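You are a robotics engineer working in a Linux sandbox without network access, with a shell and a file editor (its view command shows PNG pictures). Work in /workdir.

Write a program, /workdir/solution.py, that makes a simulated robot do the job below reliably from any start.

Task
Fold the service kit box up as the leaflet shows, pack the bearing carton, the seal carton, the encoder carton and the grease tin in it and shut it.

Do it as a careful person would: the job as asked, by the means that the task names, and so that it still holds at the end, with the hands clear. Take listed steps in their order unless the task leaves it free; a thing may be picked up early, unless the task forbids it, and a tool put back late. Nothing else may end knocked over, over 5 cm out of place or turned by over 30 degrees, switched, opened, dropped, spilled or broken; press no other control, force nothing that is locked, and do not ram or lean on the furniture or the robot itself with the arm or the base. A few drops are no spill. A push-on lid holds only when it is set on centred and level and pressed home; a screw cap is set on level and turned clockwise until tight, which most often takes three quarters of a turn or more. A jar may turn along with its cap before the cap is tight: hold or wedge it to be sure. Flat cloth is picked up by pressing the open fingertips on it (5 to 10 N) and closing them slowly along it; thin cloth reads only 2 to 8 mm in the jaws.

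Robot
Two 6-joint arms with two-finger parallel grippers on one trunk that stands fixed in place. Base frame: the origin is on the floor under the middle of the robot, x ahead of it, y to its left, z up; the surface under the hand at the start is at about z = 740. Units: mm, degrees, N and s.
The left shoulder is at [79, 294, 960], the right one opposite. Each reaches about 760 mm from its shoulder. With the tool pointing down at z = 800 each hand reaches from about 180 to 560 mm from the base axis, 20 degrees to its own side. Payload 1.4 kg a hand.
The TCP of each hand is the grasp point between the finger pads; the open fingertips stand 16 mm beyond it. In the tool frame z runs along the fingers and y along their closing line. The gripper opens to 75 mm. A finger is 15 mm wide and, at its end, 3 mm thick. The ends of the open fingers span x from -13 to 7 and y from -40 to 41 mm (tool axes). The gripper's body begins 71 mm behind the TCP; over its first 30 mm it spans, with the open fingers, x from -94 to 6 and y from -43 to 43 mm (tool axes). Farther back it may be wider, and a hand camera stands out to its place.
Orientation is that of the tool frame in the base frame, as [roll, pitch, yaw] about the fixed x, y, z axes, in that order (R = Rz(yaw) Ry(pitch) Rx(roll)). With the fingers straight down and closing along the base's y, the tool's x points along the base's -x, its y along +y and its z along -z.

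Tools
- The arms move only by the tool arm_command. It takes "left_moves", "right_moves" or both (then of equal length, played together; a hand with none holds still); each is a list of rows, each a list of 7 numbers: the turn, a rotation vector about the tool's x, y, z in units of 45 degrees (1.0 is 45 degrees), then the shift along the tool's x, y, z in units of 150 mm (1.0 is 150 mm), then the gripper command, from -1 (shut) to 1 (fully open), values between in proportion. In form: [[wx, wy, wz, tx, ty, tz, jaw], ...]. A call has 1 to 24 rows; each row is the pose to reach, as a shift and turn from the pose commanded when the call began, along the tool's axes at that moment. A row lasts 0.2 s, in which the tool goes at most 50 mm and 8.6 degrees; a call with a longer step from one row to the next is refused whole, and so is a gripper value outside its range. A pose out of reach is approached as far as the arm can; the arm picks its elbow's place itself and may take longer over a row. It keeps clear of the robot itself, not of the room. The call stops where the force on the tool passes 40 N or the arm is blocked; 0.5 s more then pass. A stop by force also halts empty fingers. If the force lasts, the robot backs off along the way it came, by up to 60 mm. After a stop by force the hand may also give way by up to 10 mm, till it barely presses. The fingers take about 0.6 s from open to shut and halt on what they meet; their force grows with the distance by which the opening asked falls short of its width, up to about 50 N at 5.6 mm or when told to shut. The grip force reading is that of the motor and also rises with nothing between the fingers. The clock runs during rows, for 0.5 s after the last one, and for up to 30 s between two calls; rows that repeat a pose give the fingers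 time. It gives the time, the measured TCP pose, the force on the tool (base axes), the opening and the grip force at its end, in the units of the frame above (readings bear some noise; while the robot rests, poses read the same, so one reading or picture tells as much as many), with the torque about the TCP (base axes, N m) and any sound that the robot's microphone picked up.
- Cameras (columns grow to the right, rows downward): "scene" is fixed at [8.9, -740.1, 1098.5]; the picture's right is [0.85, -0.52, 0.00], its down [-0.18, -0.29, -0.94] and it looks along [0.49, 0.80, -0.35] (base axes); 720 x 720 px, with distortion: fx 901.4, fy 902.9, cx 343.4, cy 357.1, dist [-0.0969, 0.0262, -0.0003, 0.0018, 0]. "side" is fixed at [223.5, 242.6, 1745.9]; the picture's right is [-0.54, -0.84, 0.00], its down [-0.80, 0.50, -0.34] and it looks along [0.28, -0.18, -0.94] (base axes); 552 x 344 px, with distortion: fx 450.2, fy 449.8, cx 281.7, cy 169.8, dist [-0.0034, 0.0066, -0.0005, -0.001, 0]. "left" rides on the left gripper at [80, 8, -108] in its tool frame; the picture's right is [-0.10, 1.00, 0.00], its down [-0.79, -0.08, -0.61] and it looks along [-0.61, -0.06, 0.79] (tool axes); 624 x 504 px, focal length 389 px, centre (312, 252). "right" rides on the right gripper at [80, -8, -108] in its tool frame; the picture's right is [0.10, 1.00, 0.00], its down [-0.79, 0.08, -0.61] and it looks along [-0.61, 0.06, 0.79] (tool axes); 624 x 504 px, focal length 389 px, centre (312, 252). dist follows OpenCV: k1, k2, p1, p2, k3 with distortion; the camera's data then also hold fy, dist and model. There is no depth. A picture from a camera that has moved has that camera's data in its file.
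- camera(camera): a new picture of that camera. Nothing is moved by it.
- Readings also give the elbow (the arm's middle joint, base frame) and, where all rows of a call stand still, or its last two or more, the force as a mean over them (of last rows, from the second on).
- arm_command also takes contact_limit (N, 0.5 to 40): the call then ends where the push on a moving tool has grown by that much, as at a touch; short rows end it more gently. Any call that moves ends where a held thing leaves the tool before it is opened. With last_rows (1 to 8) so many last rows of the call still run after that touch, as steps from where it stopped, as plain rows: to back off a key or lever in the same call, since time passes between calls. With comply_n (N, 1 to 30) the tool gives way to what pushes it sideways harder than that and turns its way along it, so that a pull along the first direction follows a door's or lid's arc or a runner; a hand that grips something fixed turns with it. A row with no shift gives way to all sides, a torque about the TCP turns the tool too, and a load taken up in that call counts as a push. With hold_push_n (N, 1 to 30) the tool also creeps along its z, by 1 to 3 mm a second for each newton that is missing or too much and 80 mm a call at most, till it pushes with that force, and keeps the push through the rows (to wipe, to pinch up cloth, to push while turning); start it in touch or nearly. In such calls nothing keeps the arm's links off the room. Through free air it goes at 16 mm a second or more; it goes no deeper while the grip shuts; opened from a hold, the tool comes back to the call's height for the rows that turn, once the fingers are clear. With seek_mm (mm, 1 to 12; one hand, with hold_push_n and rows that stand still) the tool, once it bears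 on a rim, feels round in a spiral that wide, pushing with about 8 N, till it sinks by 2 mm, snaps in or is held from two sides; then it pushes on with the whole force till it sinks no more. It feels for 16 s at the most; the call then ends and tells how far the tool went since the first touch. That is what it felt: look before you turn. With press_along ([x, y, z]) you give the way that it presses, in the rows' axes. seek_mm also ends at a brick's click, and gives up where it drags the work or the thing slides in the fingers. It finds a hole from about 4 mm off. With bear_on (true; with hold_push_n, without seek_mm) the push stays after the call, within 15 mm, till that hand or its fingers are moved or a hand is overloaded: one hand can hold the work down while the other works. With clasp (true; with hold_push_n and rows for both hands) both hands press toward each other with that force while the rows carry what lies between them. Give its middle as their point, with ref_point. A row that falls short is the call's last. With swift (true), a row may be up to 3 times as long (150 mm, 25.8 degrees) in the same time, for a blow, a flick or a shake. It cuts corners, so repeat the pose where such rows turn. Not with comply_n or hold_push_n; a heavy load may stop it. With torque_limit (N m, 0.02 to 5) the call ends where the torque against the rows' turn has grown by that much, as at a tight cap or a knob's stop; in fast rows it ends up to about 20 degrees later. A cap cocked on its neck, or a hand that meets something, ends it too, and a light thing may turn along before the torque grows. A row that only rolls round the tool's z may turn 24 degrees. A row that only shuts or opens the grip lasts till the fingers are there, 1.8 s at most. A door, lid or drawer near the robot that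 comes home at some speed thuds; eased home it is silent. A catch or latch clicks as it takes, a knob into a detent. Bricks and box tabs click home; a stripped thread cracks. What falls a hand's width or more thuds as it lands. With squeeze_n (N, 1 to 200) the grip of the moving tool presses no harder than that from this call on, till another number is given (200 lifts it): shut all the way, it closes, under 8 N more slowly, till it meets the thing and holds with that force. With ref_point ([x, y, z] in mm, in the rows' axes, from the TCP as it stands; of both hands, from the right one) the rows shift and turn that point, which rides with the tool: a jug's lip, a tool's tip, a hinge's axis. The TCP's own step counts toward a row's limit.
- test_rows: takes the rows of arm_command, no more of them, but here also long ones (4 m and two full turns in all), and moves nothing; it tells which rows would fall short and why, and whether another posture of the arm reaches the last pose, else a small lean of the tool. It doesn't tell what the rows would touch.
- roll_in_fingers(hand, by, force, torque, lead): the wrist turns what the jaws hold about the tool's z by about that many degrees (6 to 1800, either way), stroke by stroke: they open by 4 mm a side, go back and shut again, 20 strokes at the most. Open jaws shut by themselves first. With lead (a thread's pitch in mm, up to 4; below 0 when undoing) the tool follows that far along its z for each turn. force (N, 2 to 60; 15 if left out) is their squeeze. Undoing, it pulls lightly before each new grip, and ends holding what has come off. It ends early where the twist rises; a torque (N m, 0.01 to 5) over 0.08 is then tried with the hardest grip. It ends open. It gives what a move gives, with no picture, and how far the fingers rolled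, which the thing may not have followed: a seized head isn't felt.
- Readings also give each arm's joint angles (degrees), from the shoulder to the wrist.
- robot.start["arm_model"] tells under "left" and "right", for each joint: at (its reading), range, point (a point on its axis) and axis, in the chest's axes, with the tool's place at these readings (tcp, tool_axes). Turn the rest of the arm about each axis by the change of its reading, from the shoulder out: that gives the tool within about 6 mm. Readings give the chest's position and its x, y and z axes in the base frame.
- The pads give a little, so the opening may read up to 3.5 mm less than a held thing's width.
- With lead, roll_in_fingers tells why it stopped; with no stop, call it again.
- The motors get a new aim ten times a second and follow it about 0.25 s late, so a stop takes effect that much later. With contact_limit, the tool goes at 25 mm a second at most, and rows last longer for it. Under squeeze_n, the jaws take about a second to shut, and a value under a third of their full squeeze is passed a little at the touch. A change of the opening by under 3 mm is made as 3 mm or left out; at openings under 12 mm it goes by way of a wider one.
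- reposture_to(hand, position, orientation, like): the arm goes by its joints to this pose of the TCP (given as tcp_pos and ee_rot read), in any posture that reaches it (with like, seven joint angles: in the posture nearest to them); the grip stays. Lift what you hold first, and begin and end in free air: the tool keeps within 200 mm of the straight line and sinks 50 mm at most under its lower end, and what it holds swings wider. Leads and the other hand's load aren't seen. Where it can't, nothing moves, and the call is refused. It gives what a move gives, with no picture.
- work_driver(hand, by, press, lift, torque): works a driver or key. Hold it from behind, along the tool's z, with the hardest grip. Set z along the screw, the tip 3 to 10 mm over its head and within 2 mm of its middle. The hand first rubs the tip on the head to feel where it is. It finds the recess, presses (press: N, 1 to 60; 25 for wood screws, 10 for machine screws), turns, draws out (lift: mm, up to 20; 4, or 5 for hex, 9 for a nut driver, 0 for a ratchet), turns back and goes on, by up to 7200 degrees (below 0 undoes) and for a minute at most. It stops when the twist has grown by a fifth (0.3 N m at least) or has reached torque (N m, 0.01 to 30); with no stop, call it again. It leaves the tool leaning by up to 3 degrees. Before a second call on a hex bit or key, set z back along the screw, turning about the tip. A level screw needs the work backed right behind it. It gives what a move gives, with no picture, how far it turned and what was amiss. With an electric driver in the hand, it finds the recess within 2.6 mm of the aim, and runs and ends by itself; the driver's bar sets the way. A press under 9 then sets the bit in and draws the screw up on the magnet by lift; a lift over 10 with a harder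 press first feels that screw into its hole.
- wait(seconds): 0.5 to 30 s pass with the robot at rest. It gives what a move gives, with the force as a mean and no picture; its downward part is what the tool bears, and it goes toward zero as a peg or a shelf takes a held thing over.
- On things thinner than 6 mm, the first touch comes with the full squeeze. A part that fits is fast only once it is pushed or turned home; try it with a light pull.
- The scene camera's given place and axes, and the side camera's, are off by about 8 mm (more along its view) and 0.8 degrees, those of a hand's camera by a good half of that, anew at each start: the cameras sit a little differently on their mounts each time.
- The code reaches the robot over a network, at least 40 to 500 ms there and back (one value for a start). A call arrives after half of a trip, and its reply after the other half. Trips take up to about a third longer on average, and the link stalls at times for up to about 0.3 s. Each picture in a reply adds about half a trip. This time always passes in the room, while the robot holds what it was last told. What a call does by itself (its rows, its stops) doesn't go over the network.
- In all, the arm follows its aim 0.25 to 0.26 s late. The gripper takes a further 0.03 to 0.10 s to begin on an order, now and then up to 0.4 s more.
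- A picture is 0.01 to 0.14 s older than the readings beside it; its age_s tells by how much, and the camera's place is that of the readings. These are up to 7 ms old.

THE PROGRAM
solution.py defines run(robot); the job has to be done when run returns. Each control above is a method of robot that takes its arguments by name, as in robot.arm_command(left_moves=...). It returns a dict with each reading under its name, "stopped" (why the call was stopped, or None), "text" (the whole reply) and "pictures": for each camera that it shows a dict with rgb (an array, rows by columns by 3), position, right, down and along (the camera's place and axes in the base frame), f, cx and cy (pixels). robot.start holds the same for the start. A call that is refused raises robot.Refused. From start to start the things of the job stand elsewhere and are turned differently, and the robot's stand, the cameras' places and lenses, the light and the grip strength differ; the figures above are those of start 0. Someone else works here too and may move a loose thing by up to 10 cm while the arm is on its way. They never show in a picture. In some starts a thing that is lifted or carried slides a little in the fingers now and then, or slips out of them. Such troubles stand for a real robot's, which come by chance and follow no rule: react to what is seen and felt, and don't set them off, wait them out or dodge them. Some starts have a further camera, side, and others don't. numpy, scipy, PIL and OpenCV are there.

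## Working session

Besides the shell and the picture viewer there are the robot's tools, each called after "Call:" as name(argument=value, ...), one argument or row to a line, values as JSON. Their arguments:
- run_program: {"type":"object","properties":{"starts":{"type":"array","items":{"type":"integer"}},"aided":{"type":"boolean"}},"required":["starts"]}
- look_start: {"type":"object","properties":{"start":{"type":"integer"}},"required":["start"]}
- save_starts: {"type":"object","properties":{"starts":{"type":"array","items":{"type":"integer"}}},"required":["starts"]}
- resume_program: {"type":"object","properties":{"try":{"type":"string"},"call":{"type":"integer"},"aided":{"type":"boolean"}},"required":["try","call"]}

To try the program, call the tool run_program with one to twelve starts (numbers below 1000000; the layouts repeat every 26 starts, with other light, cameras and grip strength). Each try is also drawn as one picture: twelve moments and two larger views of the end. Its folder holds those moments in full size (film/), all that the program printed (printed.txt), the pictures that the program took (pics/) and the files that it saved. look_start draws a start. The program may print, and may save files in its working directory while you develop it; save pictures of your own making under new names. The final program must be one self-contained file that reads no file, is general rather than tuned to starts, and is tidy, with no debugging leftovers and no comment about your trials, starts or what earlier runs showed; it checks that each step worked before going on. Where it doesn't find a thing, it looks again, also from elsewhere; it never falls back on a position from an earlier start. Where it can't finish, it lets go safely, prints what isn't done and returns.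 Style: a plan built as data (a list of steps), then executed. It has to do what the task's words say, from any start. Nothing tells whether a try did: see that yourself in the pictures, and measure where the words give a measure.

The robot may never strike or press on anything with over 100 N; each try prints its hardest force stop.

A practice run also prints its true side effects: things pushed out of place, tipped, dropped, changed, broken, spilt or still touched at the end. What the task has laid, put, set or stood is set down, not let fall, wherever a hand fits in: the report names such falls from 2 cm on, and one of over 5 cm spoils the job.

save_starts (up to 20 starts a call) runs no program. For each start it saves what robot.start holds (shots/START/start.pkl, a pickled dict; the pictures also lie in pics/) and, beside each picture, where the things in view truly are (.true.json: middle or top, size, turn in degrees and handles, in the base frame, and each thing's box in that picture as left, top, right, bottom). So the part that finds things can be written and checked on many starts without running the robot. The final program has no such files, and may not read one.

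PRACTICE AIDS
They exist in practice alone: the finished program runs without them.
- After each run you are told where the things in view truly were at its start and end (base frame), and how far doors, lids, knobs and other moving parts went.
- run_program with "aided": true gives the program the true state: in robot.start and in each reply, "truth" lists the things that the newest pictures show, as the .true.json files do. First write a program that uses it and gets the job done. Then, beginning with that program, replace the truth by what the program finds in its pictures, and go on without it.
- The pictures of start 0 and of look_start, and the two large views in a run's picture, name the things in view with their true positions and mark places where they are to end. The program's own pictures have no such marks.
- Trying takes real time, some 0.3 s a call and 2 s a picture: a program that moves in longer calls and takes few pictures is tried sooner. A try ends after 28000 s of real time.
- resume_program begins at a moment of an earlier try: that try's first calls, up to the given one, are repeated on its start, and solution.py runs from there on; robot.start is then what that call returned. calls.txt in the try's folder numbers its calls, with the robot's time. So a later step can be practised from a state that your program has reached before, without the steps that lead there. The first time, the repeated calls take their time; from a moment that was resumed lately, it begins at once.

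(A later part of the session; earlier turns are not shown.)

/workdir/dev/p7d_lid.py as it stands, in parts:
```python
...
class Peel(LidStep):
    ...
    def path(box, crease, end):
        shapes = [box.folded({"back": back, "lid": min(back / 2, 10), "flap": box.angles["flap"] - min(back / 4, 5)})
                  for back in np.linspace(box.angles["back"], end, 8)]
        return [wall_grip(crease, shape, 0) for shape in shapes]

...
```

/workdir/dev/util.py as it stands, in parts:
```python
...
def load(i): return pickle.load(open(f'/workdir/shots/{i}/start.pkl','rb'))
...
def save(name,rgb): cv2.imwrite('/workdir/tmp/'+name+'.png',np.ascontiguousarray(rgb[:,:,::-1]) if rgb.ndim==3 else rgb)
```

```bash
cd /workdir/dev; cat p7d_lid.py p7e_pack.py p7f_main.py dbg.py x3.py util.py snaps.py mk.sh
```

```text
# ------------------------------------------------------------------ the lid

class LidStep(Step):
    """The helping hand holds the box by a wall, at its front."""

    def touched(self):
        return family("back")

    def helpers(self, job, box):
        return hold_ways(box, {"front": (-40, 0, 40), "side+": (-48,), "side-": (-48,)})

    def rank_helpers(self, job, ways, box):
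        return job.plan(ways, box, FRONT_PANELS)

    def act(self, job, worker, helper):
        grip = hold(job, helper)
        job.move(helper.hand, replace(grip, force=-12 * EZ))
        job.approach(worker)
        self.work(job, worker)
        release(job, helper.hand, grip)
        job.look(helper.hand, folds={"back": (0, 60)})


class Peel(LidStep):
    """Take the lid off the table by its flap."""

    def done(self, job):
        return lid_slope(job.box) > self.least

    @staticmethod
    def path(box, crease, end):
        shapes = [box.folded({"back": back, "lid": min(back / 2, 10), "flap": box.angles["flap"] - min(back / 4, 5)})
                  for back in np.linspace(box.angles["back"], end, 8)]
        return [wall_grip(crease, shape, 0) for shape in shapes]

    def workers(self, job, box):
        ways = []
        for (hand, crease, cost), end in product(stances(box, "flap", (-25, 0, 25)), (55, 48, 42)):
            path = self.path(box, crease, end)
            goals = [drawn_back(path[0], 55), drawn_back(path[0], 0), path[-1], drawn_back(path[2], 55)]
            ways.append(Way(hand, goals, cost + (55 - end) / 8, (crease, end)))
        return ways

    def work(self, job, way):
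        hand, path = way.hand, self.path(job.box, *way.detail)
        shift = job.aim(hand, drawn_back(path[0], 35))
        job.move(hand, path[0].shifted(shift, jaw=36), step=20)
        job.move(hand, path[0].shifted(shift), hold=3, squeeze_n=20)
        job.move(hand, *path)
        job.aim(hand, path[-1], 3)
        job.move(hand, *path[:1:-1], *(drawn_back(path[2], by) for by in (0, 0, 55)))


# The lid's way: the back wall's angle and the lid's, how far along the lid the leading fingertip is,
# the hand's roll, its opening and its push. At the end the other finger stands behind the back wall.
LID_WAY = np.array([(8, 0, 125, -70, 0, 0), (20, 2, 124, -70, 0, 0.5), (32, 6, 120, -70, 0, 1), (50, 9, 100, -66, 0, 1.5),
                    (75, 10, 78, -58, 0, 2), (91, 14, 62, -48, 0, 2.5), (90, 30, 60, -42, OPEN, 2.5), (90, 45, 60, -38, OPEN, 3),
                    (90, 68, 60, -38, OPEN, 3.5), (90, 90, 60, -34, OPEN, 6)])
FLEX = 0.4  # mm that a fingertip yields to each newton without the readings showing it


def lid_slope(box):
    return box.angles["back"] + box.angles["lid"]


def lid_goal(box, crease, slope):
    """The leading fingertip on the lid's outer face, when the lid has turned this far in all."""
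    back, lid, along, roll, jaw, push = (np.interp(slope, LID_WAY[:, :2].sum(1), column) for column in LID_WAY.T)
    crease, shape = crease.on(box), box.folded({"back": back, "lid": lid})
    off = np.interp(slope, (8, 22, 38, 140, 150), (17, 11, 4, 3.5, 1.5))
    point = shape.on("lid", crease.stance[0], LID_V + along, FLEX * push - off)
    return Goal(point, crease.axes(roll), jaw, vec(0, crease.camera * jaw / 2, TIP), push * crease.ray(slope + 90))


def push_ways(box, end):
    ways = []
    for hand, crease, _ in stances(box, "back", (-30, 0, 30), (-40, -25, -10, 10, 25, 40)):
        goals = [lid_goal(box, crease, slope) for slope in np.linspace(lid_slope(box), end, 5)]
        behind = goals[0].slack().shifted(85 * crease.out)
        ways.append(Way(hand, [behind] + goals, (abs(crease.lean) + abs(crease.stance[0])) / 60, crease))
    return ways


def push_lid(job, way, begin, end, shifts):
    for slope in [s for s in (30, 50, 70, 88, 104, 120, 135, 144, 150, 155) if begin + 3 < s <= end]:
        job.track({way.hand: lid_goal(job.box, way.detail, slope)}, shifts, step=20)
        job.note("  slope %.0f" % slope, shifts[way.hand].round(), job.arms[way.hand].load.round(), job.spy.angles())


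def get_under_lid(job, way):
    first = lid_goal(job.box, way.detail, lid_slope(job.box))
    job.move(way.hand, first.shifted(job.aim(way.hand, first.slack().shifted(85 * way.detail.out), 2) - 3 * EZ))


class Raise(LidStep):
    """Push the lid up till the back wall stands, which sets its crease."""

    def workers(self, job, box):
        return push_ways(box, 104)

    def rank_helpers(self, job, ways, box):
        return job.plan(ways, box.folded({"back": 90, "lid": 18}), FRONT_PANELS)

    def work(self, job, way):
        get_under_lid(job, way)
        push_lid(job, way, lid_slope(job.box), 104, {way.hand: np.zeros(3)})
        back = [lid_goal(job.box, way.detail, slope).slack() for slope in (85, 70, 55, 40)]
        job.move(way.hand, *back, back[-1].shifted(70 * way.detail.out))


class Shut(Step):
    """One hand pushes the lid over. The other one first keeps the box from sliding, then steers the flap in."""
    LEAN, TUCK = 54.0, 155.0

    def done(self, job):
        return lid_slope(job.box) > 172 and job.box.angles["flap"] > 72

    def touched(self):
        return family("back")

    def from_front(self, box, v, height, push=0.0):
        """The open hand leans so far that its fingers' sloping edges stand upright."""
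        return Goal(box.at(0, v, height), tool_axes(box.yaw - 90, self.LEAN), OPEN, vec(-1, 0, TIP), push * box.axes[:, 1])

    def on_flap(self, box, slope, flap, push):
        """The fingertips on the flap's outer face, near its edge."""
        shape = box.folded({"back": 90, "lid": slope - 90, "flap": flap})
        _, v, height = (shape.on("flap", 0, FLAP_V + 35, -CARD / 2) - box.at(0, 0)) @ box.axes
        return self.from_front(box, v, max(height, 60), push)

    def workers(self, job, box):
        return push_ways(box, self.TUCK)

    def helpers(self, job, box):
        goals = [self.from_front(box, v, height) for v, height in ((-118, 36), (-83, 36), (-64, 68))]
        return [Way(hand, goals) for hand in HANDS]

    def rank_helpers(self, job, ways, box):
        return job.plan(ways, box, family("back"))

    def act(self, job, worker, helper):
        front, rear, shifts = helper.hand, worker.hand, {worker.hand: np.zeros(3)}
        job.approach(helper)
        ahead, stop = -job.box.axes[:, 1], self.from_front(job.box, -HALF_V - CARD / 2, 36)
        job.move(front, stop.shifted(job.aim(front, stop.shifted(10 * ahead)) - ahead), step=8)
        job.approach(worker)
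        get_under_lid(job, worker)
        push_lid(job, worker, lid_slope(job.box), 135, shifts)
        job.ck()
        job.look(front)
        box = job.box
        beside = self.on_flap(box, self.TUCK, box.angles["flap"], 0).shifted(20 * ahead)
        job.move(front, job.arms[front].goal.shifted(30 * ahead), beside.shifted(15 * ahead))
        push_lid(job, worker, 135, self.TUCK, shifts)
        shifts[front] = job.aim(front, beside)
        for slope, flap, push in ((155, 76, 1), (155, 90, 2), (156, 104, 3), (160, 103, 3), (164, 101, 3), (168, 98, 3), (171, 96, 2)):
            on_lid, on_flap = lid_goal(box, worker.detail, slope), self.on_flap(box, slope, flap, push)
            job.track({front: on_flap, rear: replace(on_lid, force=on_lid.force + 0.5 * push * ahead)}, shifts, 0.5, step=10)
            job.note("  tuck", slope, flap, [shifts[h].round() for h in (front, rear)], job.spy.angles())
        free = on_flap.slack().shifted(shifts[front])
        job.follow({front: [free, free.shifted(40 * ahead + 10 * EZ)], rear: [on_lid.shifted(shifts[rear])]}, step=12)
        home = lid_goal(box, worker.detail, 180).shifted(shifts[rear])
        job.move(rear, home, step=12, hold=3)
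        job.move(rear, home.slack(), home.slack().shifted(70 * EZ - 30 * ahead))
        job.look(front)


# ------------------------------------------------------------------ packing

CELLS = {"encoder carton": (-39, 33), "grease tin": (40, 36), "seal carton": (40, -29), "bearing carton": (-40, -33)}
CARRY_LEANS = (-20, 0, 15, 30, 40, 48)
PAD = vec(-1, 0, 9)


class Pack(Step):
    """Put a thing down in its corner of the box."""

    def done(self, job):
        return job.box.holds(job.things[self.name].centre)

    def outcome(self, box):
        return box

    @staticmethod
    def astride(foot, facing, lean, jaw):
        """The middle of the pads over a place, and the fingertips just clear of it."""
        axes = tool_axes(facing, lean)
        return Goal(foot + (3.5 + (axes @ (PAD - tip_point(lean)))[2]) * EZ, axes, jaw, PAD)

    def grasp(self, thing, turn, lean):
        return self.astride(thing.centre - thing.half[2] * EZ, heading(thing.axes[:, 0]) + turn, lean, OPEN)

    def pickers(self, job):
        thing, ways, round_ = job.things[self.name], [], "tin" in self.name
        for turn, lean, hand in product(range(0, 360, 15), CARRY_LEANS, HANDS):
            width, askew = 2 * thing.half[int((turn + 45) % 180 < 90)], 0 if round_ else abs(wrap(4 * turn)) / 4
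            if width < 55 and askew < 20:
                down = self.grasp(thing, turn, lean)
                ways.append(Way(hand, [down.shifted(85 * EZ), down], abs(lean - 5) / 60 + askew / 10, (turn, lean, width)))
        return ways

    def workers(self, job, box):
        ways = []
        for facing, lean, hand in product(range(0, 360, 90), CARRY_LEANS, HANDS):
            down = self.astride(box.at(*CELLS[self.name]), box.yaw + facing, lean, 60)
            ways.append(Way(hand, [down.shifted(85 * EZ), down], 0.5 * ("encoder" in self.name and facing % 180 > 0), (facing, lean)))
        return ways

    def choose(self, job, box):
        picks, places = job.plan(self.pickers(job), job.box, [self.name]), job.plan(self.workers(job, box), box, CELLS)
        pairs = [(a, b) for a, b in product(picks, places) if a.hand == b.hand and a.detail[1] == b.detail[1]]
        if not pairs:
            raise Trouble("it cannot be both taken and set down")
        pick, place = min(pairs, key=lambda pair: pair[0].cost + pair[1].cost)
        return replace(pick, cost=0.0), place

    def act(self, job, pick, place):
        hand, arm, (turn, lean, width), cell = pick.hand, job.arms[pick.hand], pick.detail, CELLS[self.name]
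        job.travel(hand, pick.goals[0])
        job.look(hand)
        down = self.grasp(job.things[self.name], turn, lean)
        down = down.shifted(job.aim(hand, down.shifted(24 * EZ)))
        job.move(hand, down, step=15)
        job.move(hand, replace(down, jaw=0), hold=3, squeeze_n=20)
        job.note("  gripped", arm.width, width, arm.at(down.offset).round(), arm.load.round(1))
        job.held[hand] = self.name
        job.move(hand, down.shifted(85 * EZ, jaw=0), carrying=True)
        job.travel(hand, replace(place.goals[0], jaw=0))
        job.look(hand)
        down = self.astride(job.box.at(*cell), job.box.yaw + place.detail[0], lean, 0)
        down = down.shifted(job.aim(hand, down.shifted(60 * EZ)))
        job.move(hand, down.shifted(10 * EZ), replace(down, force=-5 * EZ), step=15, carrying=True)
        job.note("  set", arm.width, (arm.at(down.offset) - job.box.at(*cell, 4)).round(), arm.load.round(1))
        job.held[hand] = None
        job.move(hand, replace(down, jaw=width + 12), hold=2)
        job.move(hand, down.shifted(85 * EZ, jaw=width + 12))
        job.look(hand)
        job.note("  at", ((job.things[self.name].centre - job.box.at(0, 0)) @ job.box.axes).round())


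# ----------------------------------------------------------------- the plan

ATTEMPTS = 3


def make_plan(job):
    """The steps in the leaflet's order, but that the lid's wings and flap are creased while it lies flat.
    If no side is in easy reach, one of these comes first: the blank is then slid by it."""
    near, far = "-+" if cosd(job.box.yaw) > 0 else "+-"
    sides = [[Lift("side" + mark, 35, STARTED), Fold("side" + mark, 79, 68, limit=142)] for mark in (near, far)]
    rims = [[Pinch(name, 35, STARTED), Fold(name, angle, least)]
            for name, angle, least in (("wing" + far, 92, 85), ("wing" + near, 92, 85), ("flap", 66, 56))]
    ease = {steps[0].name: sum(effort(job, step, job.box)[0] for step in steps) for steps in sides + rims}
    easiest = lambda steps: ease[steps[0].name]
    sides.sort(key=easiest)
    plan = list(min(rims, key=easiest)) if easiest(sides[0]) > 2 * GOOD_ENOUGH else []
    plan += sides[0] + sides[1]
    plan += [Twist(f"{end} ear{mark}", 91, 82) for end in ("front", "back") for mark in (near, far)]
    plan += [Curl("top", 32, 22), Hoist("front", 28, 18), Roll("inner", 100, 90)]
    plan += sum(rims, []) + [Peel("back", 15, 11), Raise("back", 35, 27)]
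    return plan + [Pack(name) for name in CELLS] + [Shut("lid", 90)]


def carry_out(job, plan):
    """Do the steps in their order. Returns those that are left undone."""
    for k, step in enumerate(plan):
        for _ in range(ATTEMPTS):
            if step.done(job):
                break
            try:
                step.act(job, *arrange(job, plan[k:]))
            except Trouble as trouble:
                print(f"{step}: {trouble}")
                job.note("TROUBLE", step, trouble)
                job.let_go()
        if not step.done(job):
            return plan[k:]
        job.ck()
    return []


# ---- development aids
import pickle, os, glob
class Spy:
    """Wraps the robot: counts calls, keeps the truth, logs."""
    def __init__(s, robot):
        s.r=robot; s.start=robot.start; s.Refused=robot.Refused; s.n=0; s.T={}; s.log=[]; s.take(robot.start); s.f=open('trace.txt','w')
    def take(s, r):
        new={t['name'].replace('service kit box','').strip():t for t in r.get('truth') or []}
        s.T.update(new)
        if '' in s.T:
            b=s.T['']; R=rot(EZ,b['yaw']); loc=lambda p:(np.array(p)-b['centre'])@R
            for child,parent,k,sg,h in (('lid','back wall',1,1,81.6),('wall top','front wall',1,-1,81.6)):
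                if child in new and parent not in new:
                    p=loc(new[child]['pivot']); s.T[parent]={'now':math.degrees(math.atan2(p[2],sg*p[k]-h))}
    def __getattr__(s, name):
        def call(**kw):
            r=getattr(s.r,name)(**kw); s.n+=1; s.take(r)
            s.log.append((s.n,name,{k:v for k,v in r.items() if k!='pictures'},{c:{k:v for k,v in p.items() if k!='rgb'} for c,p in (r.get('pictures') or {}).items()}))
            for x in r['text'].split('\n'):
                if 'reach' in x or 'heard' in x or 'leant' in x or x.startswith('stopped'): s.say('   !',x[:150])
            return r
        return call
    def say(s,*a):
        print(s.n,*a,file=s.f); s.f.flush()
    def ang(s,*names): return '/'.join('%.0f'%s.T[x]['now'] if x in s.T else '?' for x in names)
    def box(s):
        t=s.T['']; return vec(t['centre'][0],t['centre'][1],743),t['yaw']
    def angles(s):
        t=s.T['']; return ' '.join(f"{''.join(w[0] for w in k.split())}={v['now']:.0f}" for k,v in s.T.items() if 'now' in v and abs(v['now'])>1.5)+f" box {t['centre']} {t['yaw']} {t['tilt']}"
    def dump(s): pickle.dump(s.log,open('log.pkl','wb'))
def checkpoint(spy,b,extra=None):
    pickle.dump(({h:a.__dict__ for h,a in b.arms.items()} and {h:{k:(v.__dict__ if isinstance(v,Goal) else v) for k,v in a.__dict__.items()} for h,a in b.arms.items()},spy.T,extra),open(f'ck_{spy.n}.pkl','wb')); spy.say('CHECKPOINT',spy.n)
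def restore(spy,b,run,n):
    A,T,extra=pickle.load(open(glob.glob(f'/workdir/runs/{run}_*')[0]+f'/ck_{n}.pkl','rb')); spy.T=T; spy.n=n
    for h,d in A.items():
        b.arms[h].__dict__.update(d); b.arms[h].goal=Goal(**d['goal'])
    return extra


TRUE={'side-':'left side','side+':'right side','front ear-':'left front ear','front ear+':'right front ear','back ear-':'left back ear','back ear+':'right back ear','front':'front wall','top':'wall top','inner':'inner wall','back':'back wall','lid':'lid','wing-':'left lid wing','wing+':'right lid wing','flap':'lid flap'}
import time
def defl(a): return '%.0fmm %.0f°'%(np.linalg.norm(a.commanded[0]-a.read_tcp),np.linalg.norm(turn_of(a.commanded[1].T@a.read_axes)))
class Aided(Job):
    def __init__(s,spy):
        if not {'left','right'}<=set(spy.start.get('pictures') or {}): spy.start=pickle.load(open('/workdir/shots/17/start.pkl','rb'))
        super().__init__(spy); s.spy=spy; s.t0=time.time()
        x,cov=pickle.load(open('/workdir/tmp/belief_17.pkl','rb'))
        for h,a in s.arms.items(): a.error=x[BLOCK[h]][:12].copy(); a.settle()
        s.sync(); s.edge=215
    def sync(s):
        T=s.spy.T
        if '' not in T: return
        t=T['']; s.belief.x[54:57]=[t['centre'][0]-.3,t['centre'][1]+.2,s.belief.x[56]+wrap(2*(t['yaw']-s.belief.x[56]))/2]
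        for n in TRUE: s.belief.x[FOLD[n]]=T.get(TRUE[n],{'now':0})['now']
        for n,t in T.items():
            if 'carton' in n or 'tin' in n: s.things[n]=Block(vec(*t['centre']),rot(EZ,t['yaw']),vec(*t['size'])/2)
    def look(s,*cams,folds=None):
        for c in [c for c in cams if isinstance(c,str)]:
            p=s.body.picture(c); pickle.dump((c,p,dict(s.spy.T),{h:(a.q,a.width) for h,a in s.arms.items()}),open(f'snap_{s.spy.n}.pkl','wb'))
        s.sync(); s.spy.say('look',s.spy.angles(),'t=%.0f/%.0f'%(s.body.reply['time'],time.time()-s.t0))
    def note(s,tag,*a):
        if len(a)==2 and isinstance(a[1],Crease):
            h,c=a; m=s.arms[h]; o=s.arms[other(h)]; R=m.pose()[1]; f=lambda off:'(%.0f,%.0f)'%((m.at(off)-c.point)@c.out,(m.at(off)-c.point)@c.up)
            s.spy.say('  ',tag,'out',f(c.outer_tip(m.width)),'in',f(c.inner_tip(m.width)),'ph%.0f'%math.degrees(math.atan2(R[:,2]@c.out,-R[:,2]@c.up)),'w%.0f S%.0f'%(m.width,m.grip),m.load.round().astype(int).tolist(),defl(m),'|',o.load.round().astype(int).tolist(),s.spy.angles().split(' box')[0],s.spy.T['']['centre'],s.spy.T['']['yaw'])
        else: s.spy.say(tag,*a)
    def ck(s): checkpoint(s.spy,s.body)
    def back(s,run,n): restore(s.spy,s.body,run,n); s.sync()
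def from_step(job,name,count=99):
    global ATTEMPTS, effort
    ATTEMPTS=1; keep=effort; effort=lambda *a:(0,None); plan=make_plan(job); effort=keep
    job.spy.say('LEFT',[str(s) for s in carry_out(job,plan[[str(s) for s in plan].index(name):][:count])])
import json,pickle,numpy as np,cv2
def load(i): return pickle.load(open(f'/workdir/shots/{i}/start.pkl','rb'))
def truth(i):
    T={}
    for c in ['scene','left','right','side']:
        try:
            for t in json.load(open(f'/workdir/shots/{i}/pics/000_{c}.true.json'))['things']: T[t['name']]=t
        except FileNotFoundError: pass
    return T
def box_truth(i):
    T=truth(i); b=T['service kit box']; c=np.array(b['centre'],float); y=np.radians(b['yaw'])
    if 'service kit box lid flap' in T and 'service kit box inner wall' in T:
        d=np.array(T['service kit box lid flap']['centre'])-np.array(T['service kit box inner wall']['centre']); y=np.arctan2(d[1],d[0])-np.pi/2
    return c,y
def proj(p,P):
    P=np.asarray(P,float); d=P-np.array(p['position'])
    z=d@np.array(p['along']); x=d@np.array(p['right'])/z; y=d@np.array(p['down'])/z
    if 'dist' in p:
        k1,k2,p1,p2,k3=p['dist']; r2=x*x+y*y; s=1+k1*r2+k2*r2**2+k3*r2**3
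        x,y=x*s+2*p1*x*y+p2*(r2+2*x*x), y*s+p1*(r2+2*y*y)+2*p2*x*y
    return np.stack([p['f']*x+p['cx'],p.get('fy',p['f'])*y+p['cy']],-1)
def loadpic(path):
    p=json.load(open(path.replace('.png','.json'))); p['rgb']=cv2.imread(path)[:,:,::-1].copy()
    for k in ('position','right','down','along'): p[k]=np.array(p[k])
    return p
def save(name,rgb): cv2.imwrite('/workdir/tmp/'+name+'.png',np.ascontiguousarray(rgb[:,:,::-1]) if rgb.ndim==3 else rgb)
import sys,pickle,glob,cv2,numpy as np
def load(s):
    r,n=s.split('@'); return pickle.load(open(glob.glob(f'/workdir/runs/{r}_*')[0]+f'/snap_{n}.pkl','rb'))
def sheet(ims,out,cols=4,w=400):
    h=int(w*504/624); ims=[cv2.resize(i,(w,h),interpolation=cv2.INTER_AREA) for i in ims]; ims+=[ims[0]*0]*(-len(ims)%cols)
    cv2.imwrite(out,np.vstack([np.hstack(ims[k:k+cols]) for k in range(0,len(ims),cols)])[...,::-1])
if __name__=='__main__':
    ims=[]
    for s in sys.argv[1:]:
        c,p,T,q=load(s); im=np.ascontiguousarray(p['rgb']); cv2.putText(im,s+' '+c,(5,25),0,.8,(255,255,0),2); ims.append(im)
    sheet(ims,'/workdir/tmp/sheet.png')
cd /workdir; (cat dev/p1_math.py dev/p1b_shape.py dev/p2_robot.py dev/p3_box.py dev/p4_see.py dev/p5_belief.py dev/p6_plan.py dev/p7*.py dev/dbg.py dev/x3.py; echo; echo "def work(job):"; sed 's/^/    /'; cat <<G
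def run(robot):
    spy=Spy(robot); job=Aided(spy)
    try: work(job)
    except Trouble as e: spy.say('TROUBLE',e); job.look('scene')
    finally: spy.dump()
G
) > solution.py
```

```bash
cd /workdir; python3 dev/snaps.py 077@3 077@6 077@15 077@29 077@38 077@49 077@63 077@127 077@129 077@142 077@172 077@218 078@239 078@259 078@287 083@335; cp tmp/sheet.png tmp/s1.png; python3 dev/snaps.py 088@338 088@360 088@383 088@405 088@438 088@476 088@509 088@531 089@541 089@552 089@574 090@604 090@611 090@643 090@662 090@679; cp tmp/sheet.png tmp/s2.png; ls start0/pics shots/17 shots/17/pics
```

```text
shots/17:
pics
start.pkl

shots/17/pics:
000_left.json
000_left.png
000_left.true.json
000_right.json
000_right.png
000_right.true.json
000_scene.json
000_scene.png
000_scene.true.json
000_side.json
000_side.png
000_side.true.json

start0/pics:
000_left.json
000_left.png
000_right.json
000_right.png
000_scene.json
000_scene.png
000_side.json
000_side.png
```

View /workdir/tmp/s1.png

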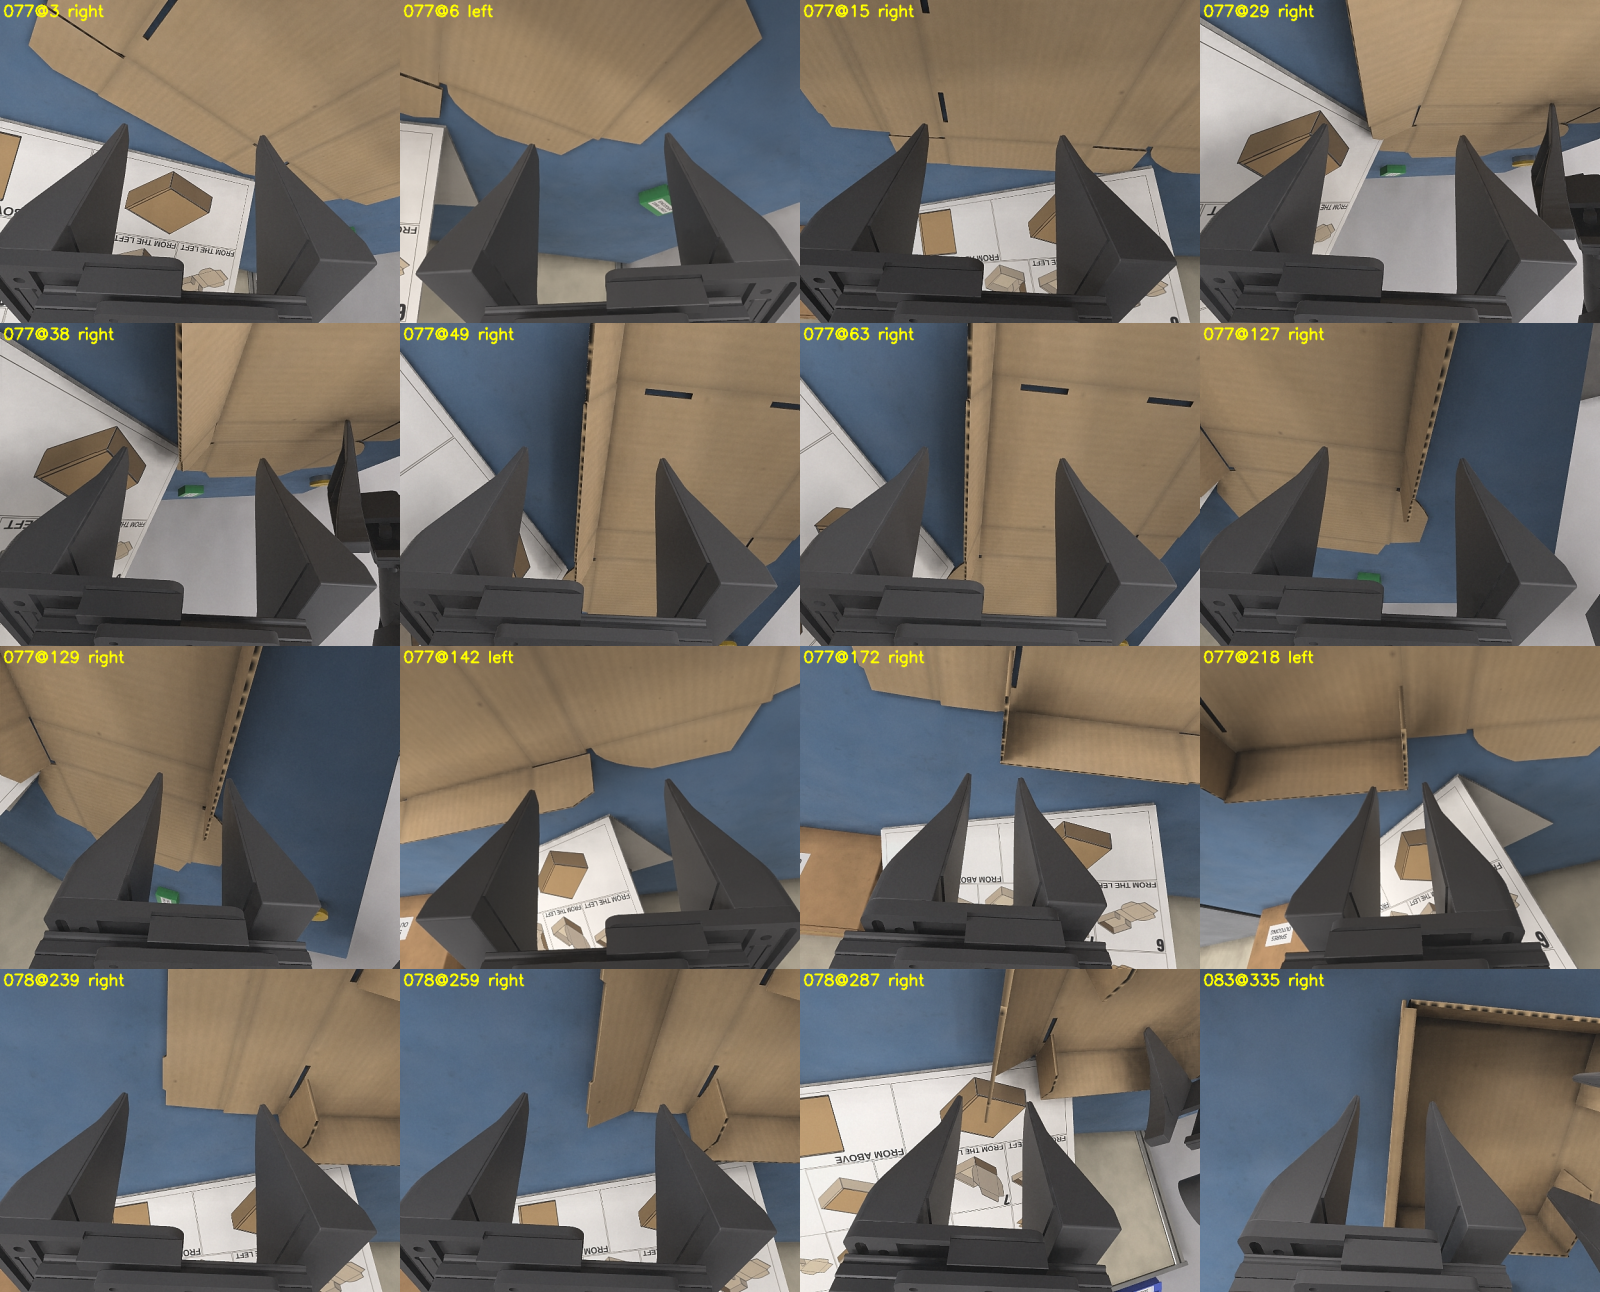

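View /workdir/tmp/s2.png

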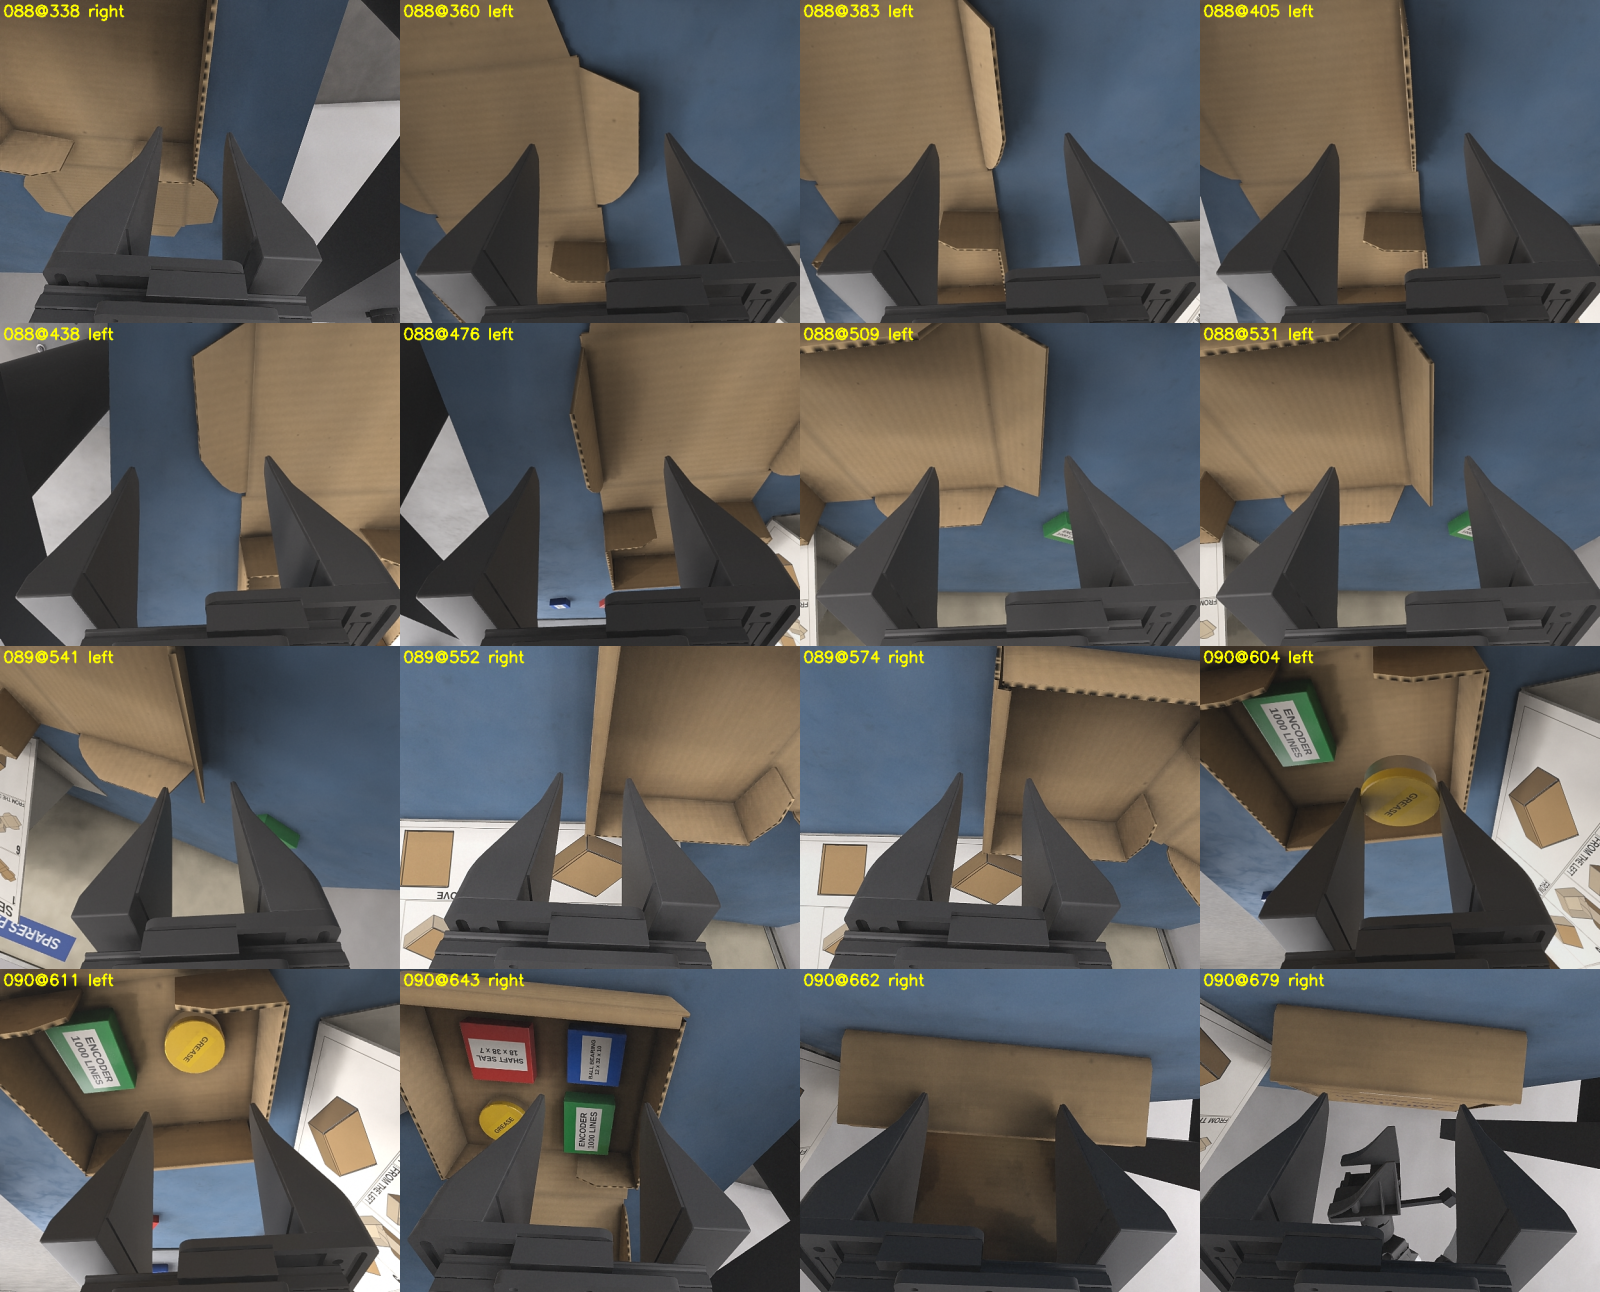

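```bash
cd /workdir; cat > tmp/ov.py <<'EOF'
import sys; sys.path.insert(0,'dev')
from util import *
ims=[]
for i in range(26):
    s=load(i); p=s['pictures']; im=cv2.resize(np.ascontiguousarray(p['scene']['rgb']),(300,300),interpolation=cv2.INTER_AREA); cv2.putText(im,str(i)+(' S' if 'side' in p else ''),(4,22),0,.8,(255,255,0),2); ims.append(im)
    print(i,np.round(p['scene']['position']),p['scene']['rgb'].shape[:2],round(p['scene']['f']), (np.round(p['side']['position']),p['side']['rgb'].shape[:2],round(p['side']['f'])) if 'side' in p else '', p['left']['rgb'].shape[:2], round(p['left']['f']))
ims+=[ims[0]*0]*4
save('ov',np.vstack([np.hstack(ims[k:k+6]) for k in range(0,30,6)]))
EOF
python3 tmp/ov.py
```

```text
0 [   9. -740. 1098.] (720, 720) 901 (array([ 224.,  243., 1746.]), (344, 552), 450) (504, 624) 389
1 [ 477. -885. 1254.] (720, 720) 734 (array([  16.,   85., 1798.]), (344, 552), 463) (504, 624) 389
2 [ 262. -913. 1214.] (720, 720) 745 (array([ 675.,  295., 1796.]), (344, 552), 360) (504, 624) 389
3 [ 788. -902. 1223.] (720, 720) 645 (array([ 197.,  229., 1875.]), (344, 552), 241) (504, 624) 389
4 [   -7. -1065.  1156.] (720, 720) 901 (array([ 237.,   34., 1815.]), (344, 552), 423) (504, 624) 389
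5 [  496. -1230.  1368.] (720, 720) 901 (array([ 130.,  -82., 2137.]), (344, 552), 463) (504, 624) 389
6 [ 154. -970. 1228.] (720, 720) 688 (array([ 209., -241., 1857.]), (344, 552), 296) (504, 624) 389
7 [ -58. -768. 1206.] (720, 720) 707 (array([ 614., -139., 1815.]), (344, 552), 415) (504, 624) 389
8 [  -8. -793. 1203.] (720, 720) 865 (array([ 602.,  -38., 2155.]), (344, 552), 463) (504, 624) 389
9 [  24.   13. 1480.] (720, 720) 322 (array([ 181.,  209., 2192.]), (344, 552), 463) (504, 624) 389
10 [  81. -760. 1098.] (720, 720) 732 (array([ 156.,  176., 1823.]), (344, 552), 398) (504, 624) 389
11 [ 362. -840. 1143.] (720, 720) 599 (array([ 419.,  174., 1884.]), (344, 552), 285) (504, 624) 389
12 [ 450. -880. 1071.] (720, 720) 595 (array([ 222.,  -17., 1896.]), (344, 552), 328) (504, 624) 389
13 [ -332. -2015.  1275.] (720, 720) 901 (array([ 183.,  185., 1836.]), (344, 552), 342) (504, 624) 389
14 [   67. -1533.  1260.] (720, 720) 901 (array([ 828.,  176., 1756.]), (344, 552), 415) (504, 624) 389
15 [ -79. -738. 1054.] (720, 720) 647 (array([ 829.,  155., 1839.]), (344, 552), 370) (504, 624) 389
16 [ 141. -920. 1219.] (720, 720) 724 (array([ 211.,   52., 1832.]), (344, 552), 323) (504, 624) 389
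17 [ 494. -961. 1210.] (720, 720) 687 (array([  26.,  -68., 1826.]), (344, 552), 448) (504, 624) 389
18 [ 624. -749. 1286.] (720, 720) 835 (array([ 162.,  -78., 1813.]), (344, 552), 450) (504, 624) 389
19 [ 132. -793. 1052.] (720, 720) 716 (array([ 194.,  142., 1738.]), (344, 552), 414) (504, 624) 389
20 [  121. -1652.  1418.] (720, 720) 901 (array([ 609.,   55., 1835.]), (344, 552), 362) (504, 624) 389
21 [  39. -904. 1121.] (720, 720) 838 (array([ 610.,  115., 1854.]), (344, 552), 269) (504, 624) 389
22 [ 790. -793. 1191.] (720, 720) 620 (array([  63., -183., 1756.]), (344, 552), 463) (504, 624) 389
23 [ 167. -922. 1076.] (720, 720) 845 (array([ 663.,   83., 2181.]), (344, 552), 463) (504, 624) 389
24 [ 150. -779. 1197.] (720, 720) 775 (array([ 626.,   18., 1817.]), (344, 552), 463) (504, 624) 389
25 [ 581. -931. 1074.] (720, 720) 642 (array([ 213.,   62., 1871.]), (344, 552), 402) (504, 624) 389
```

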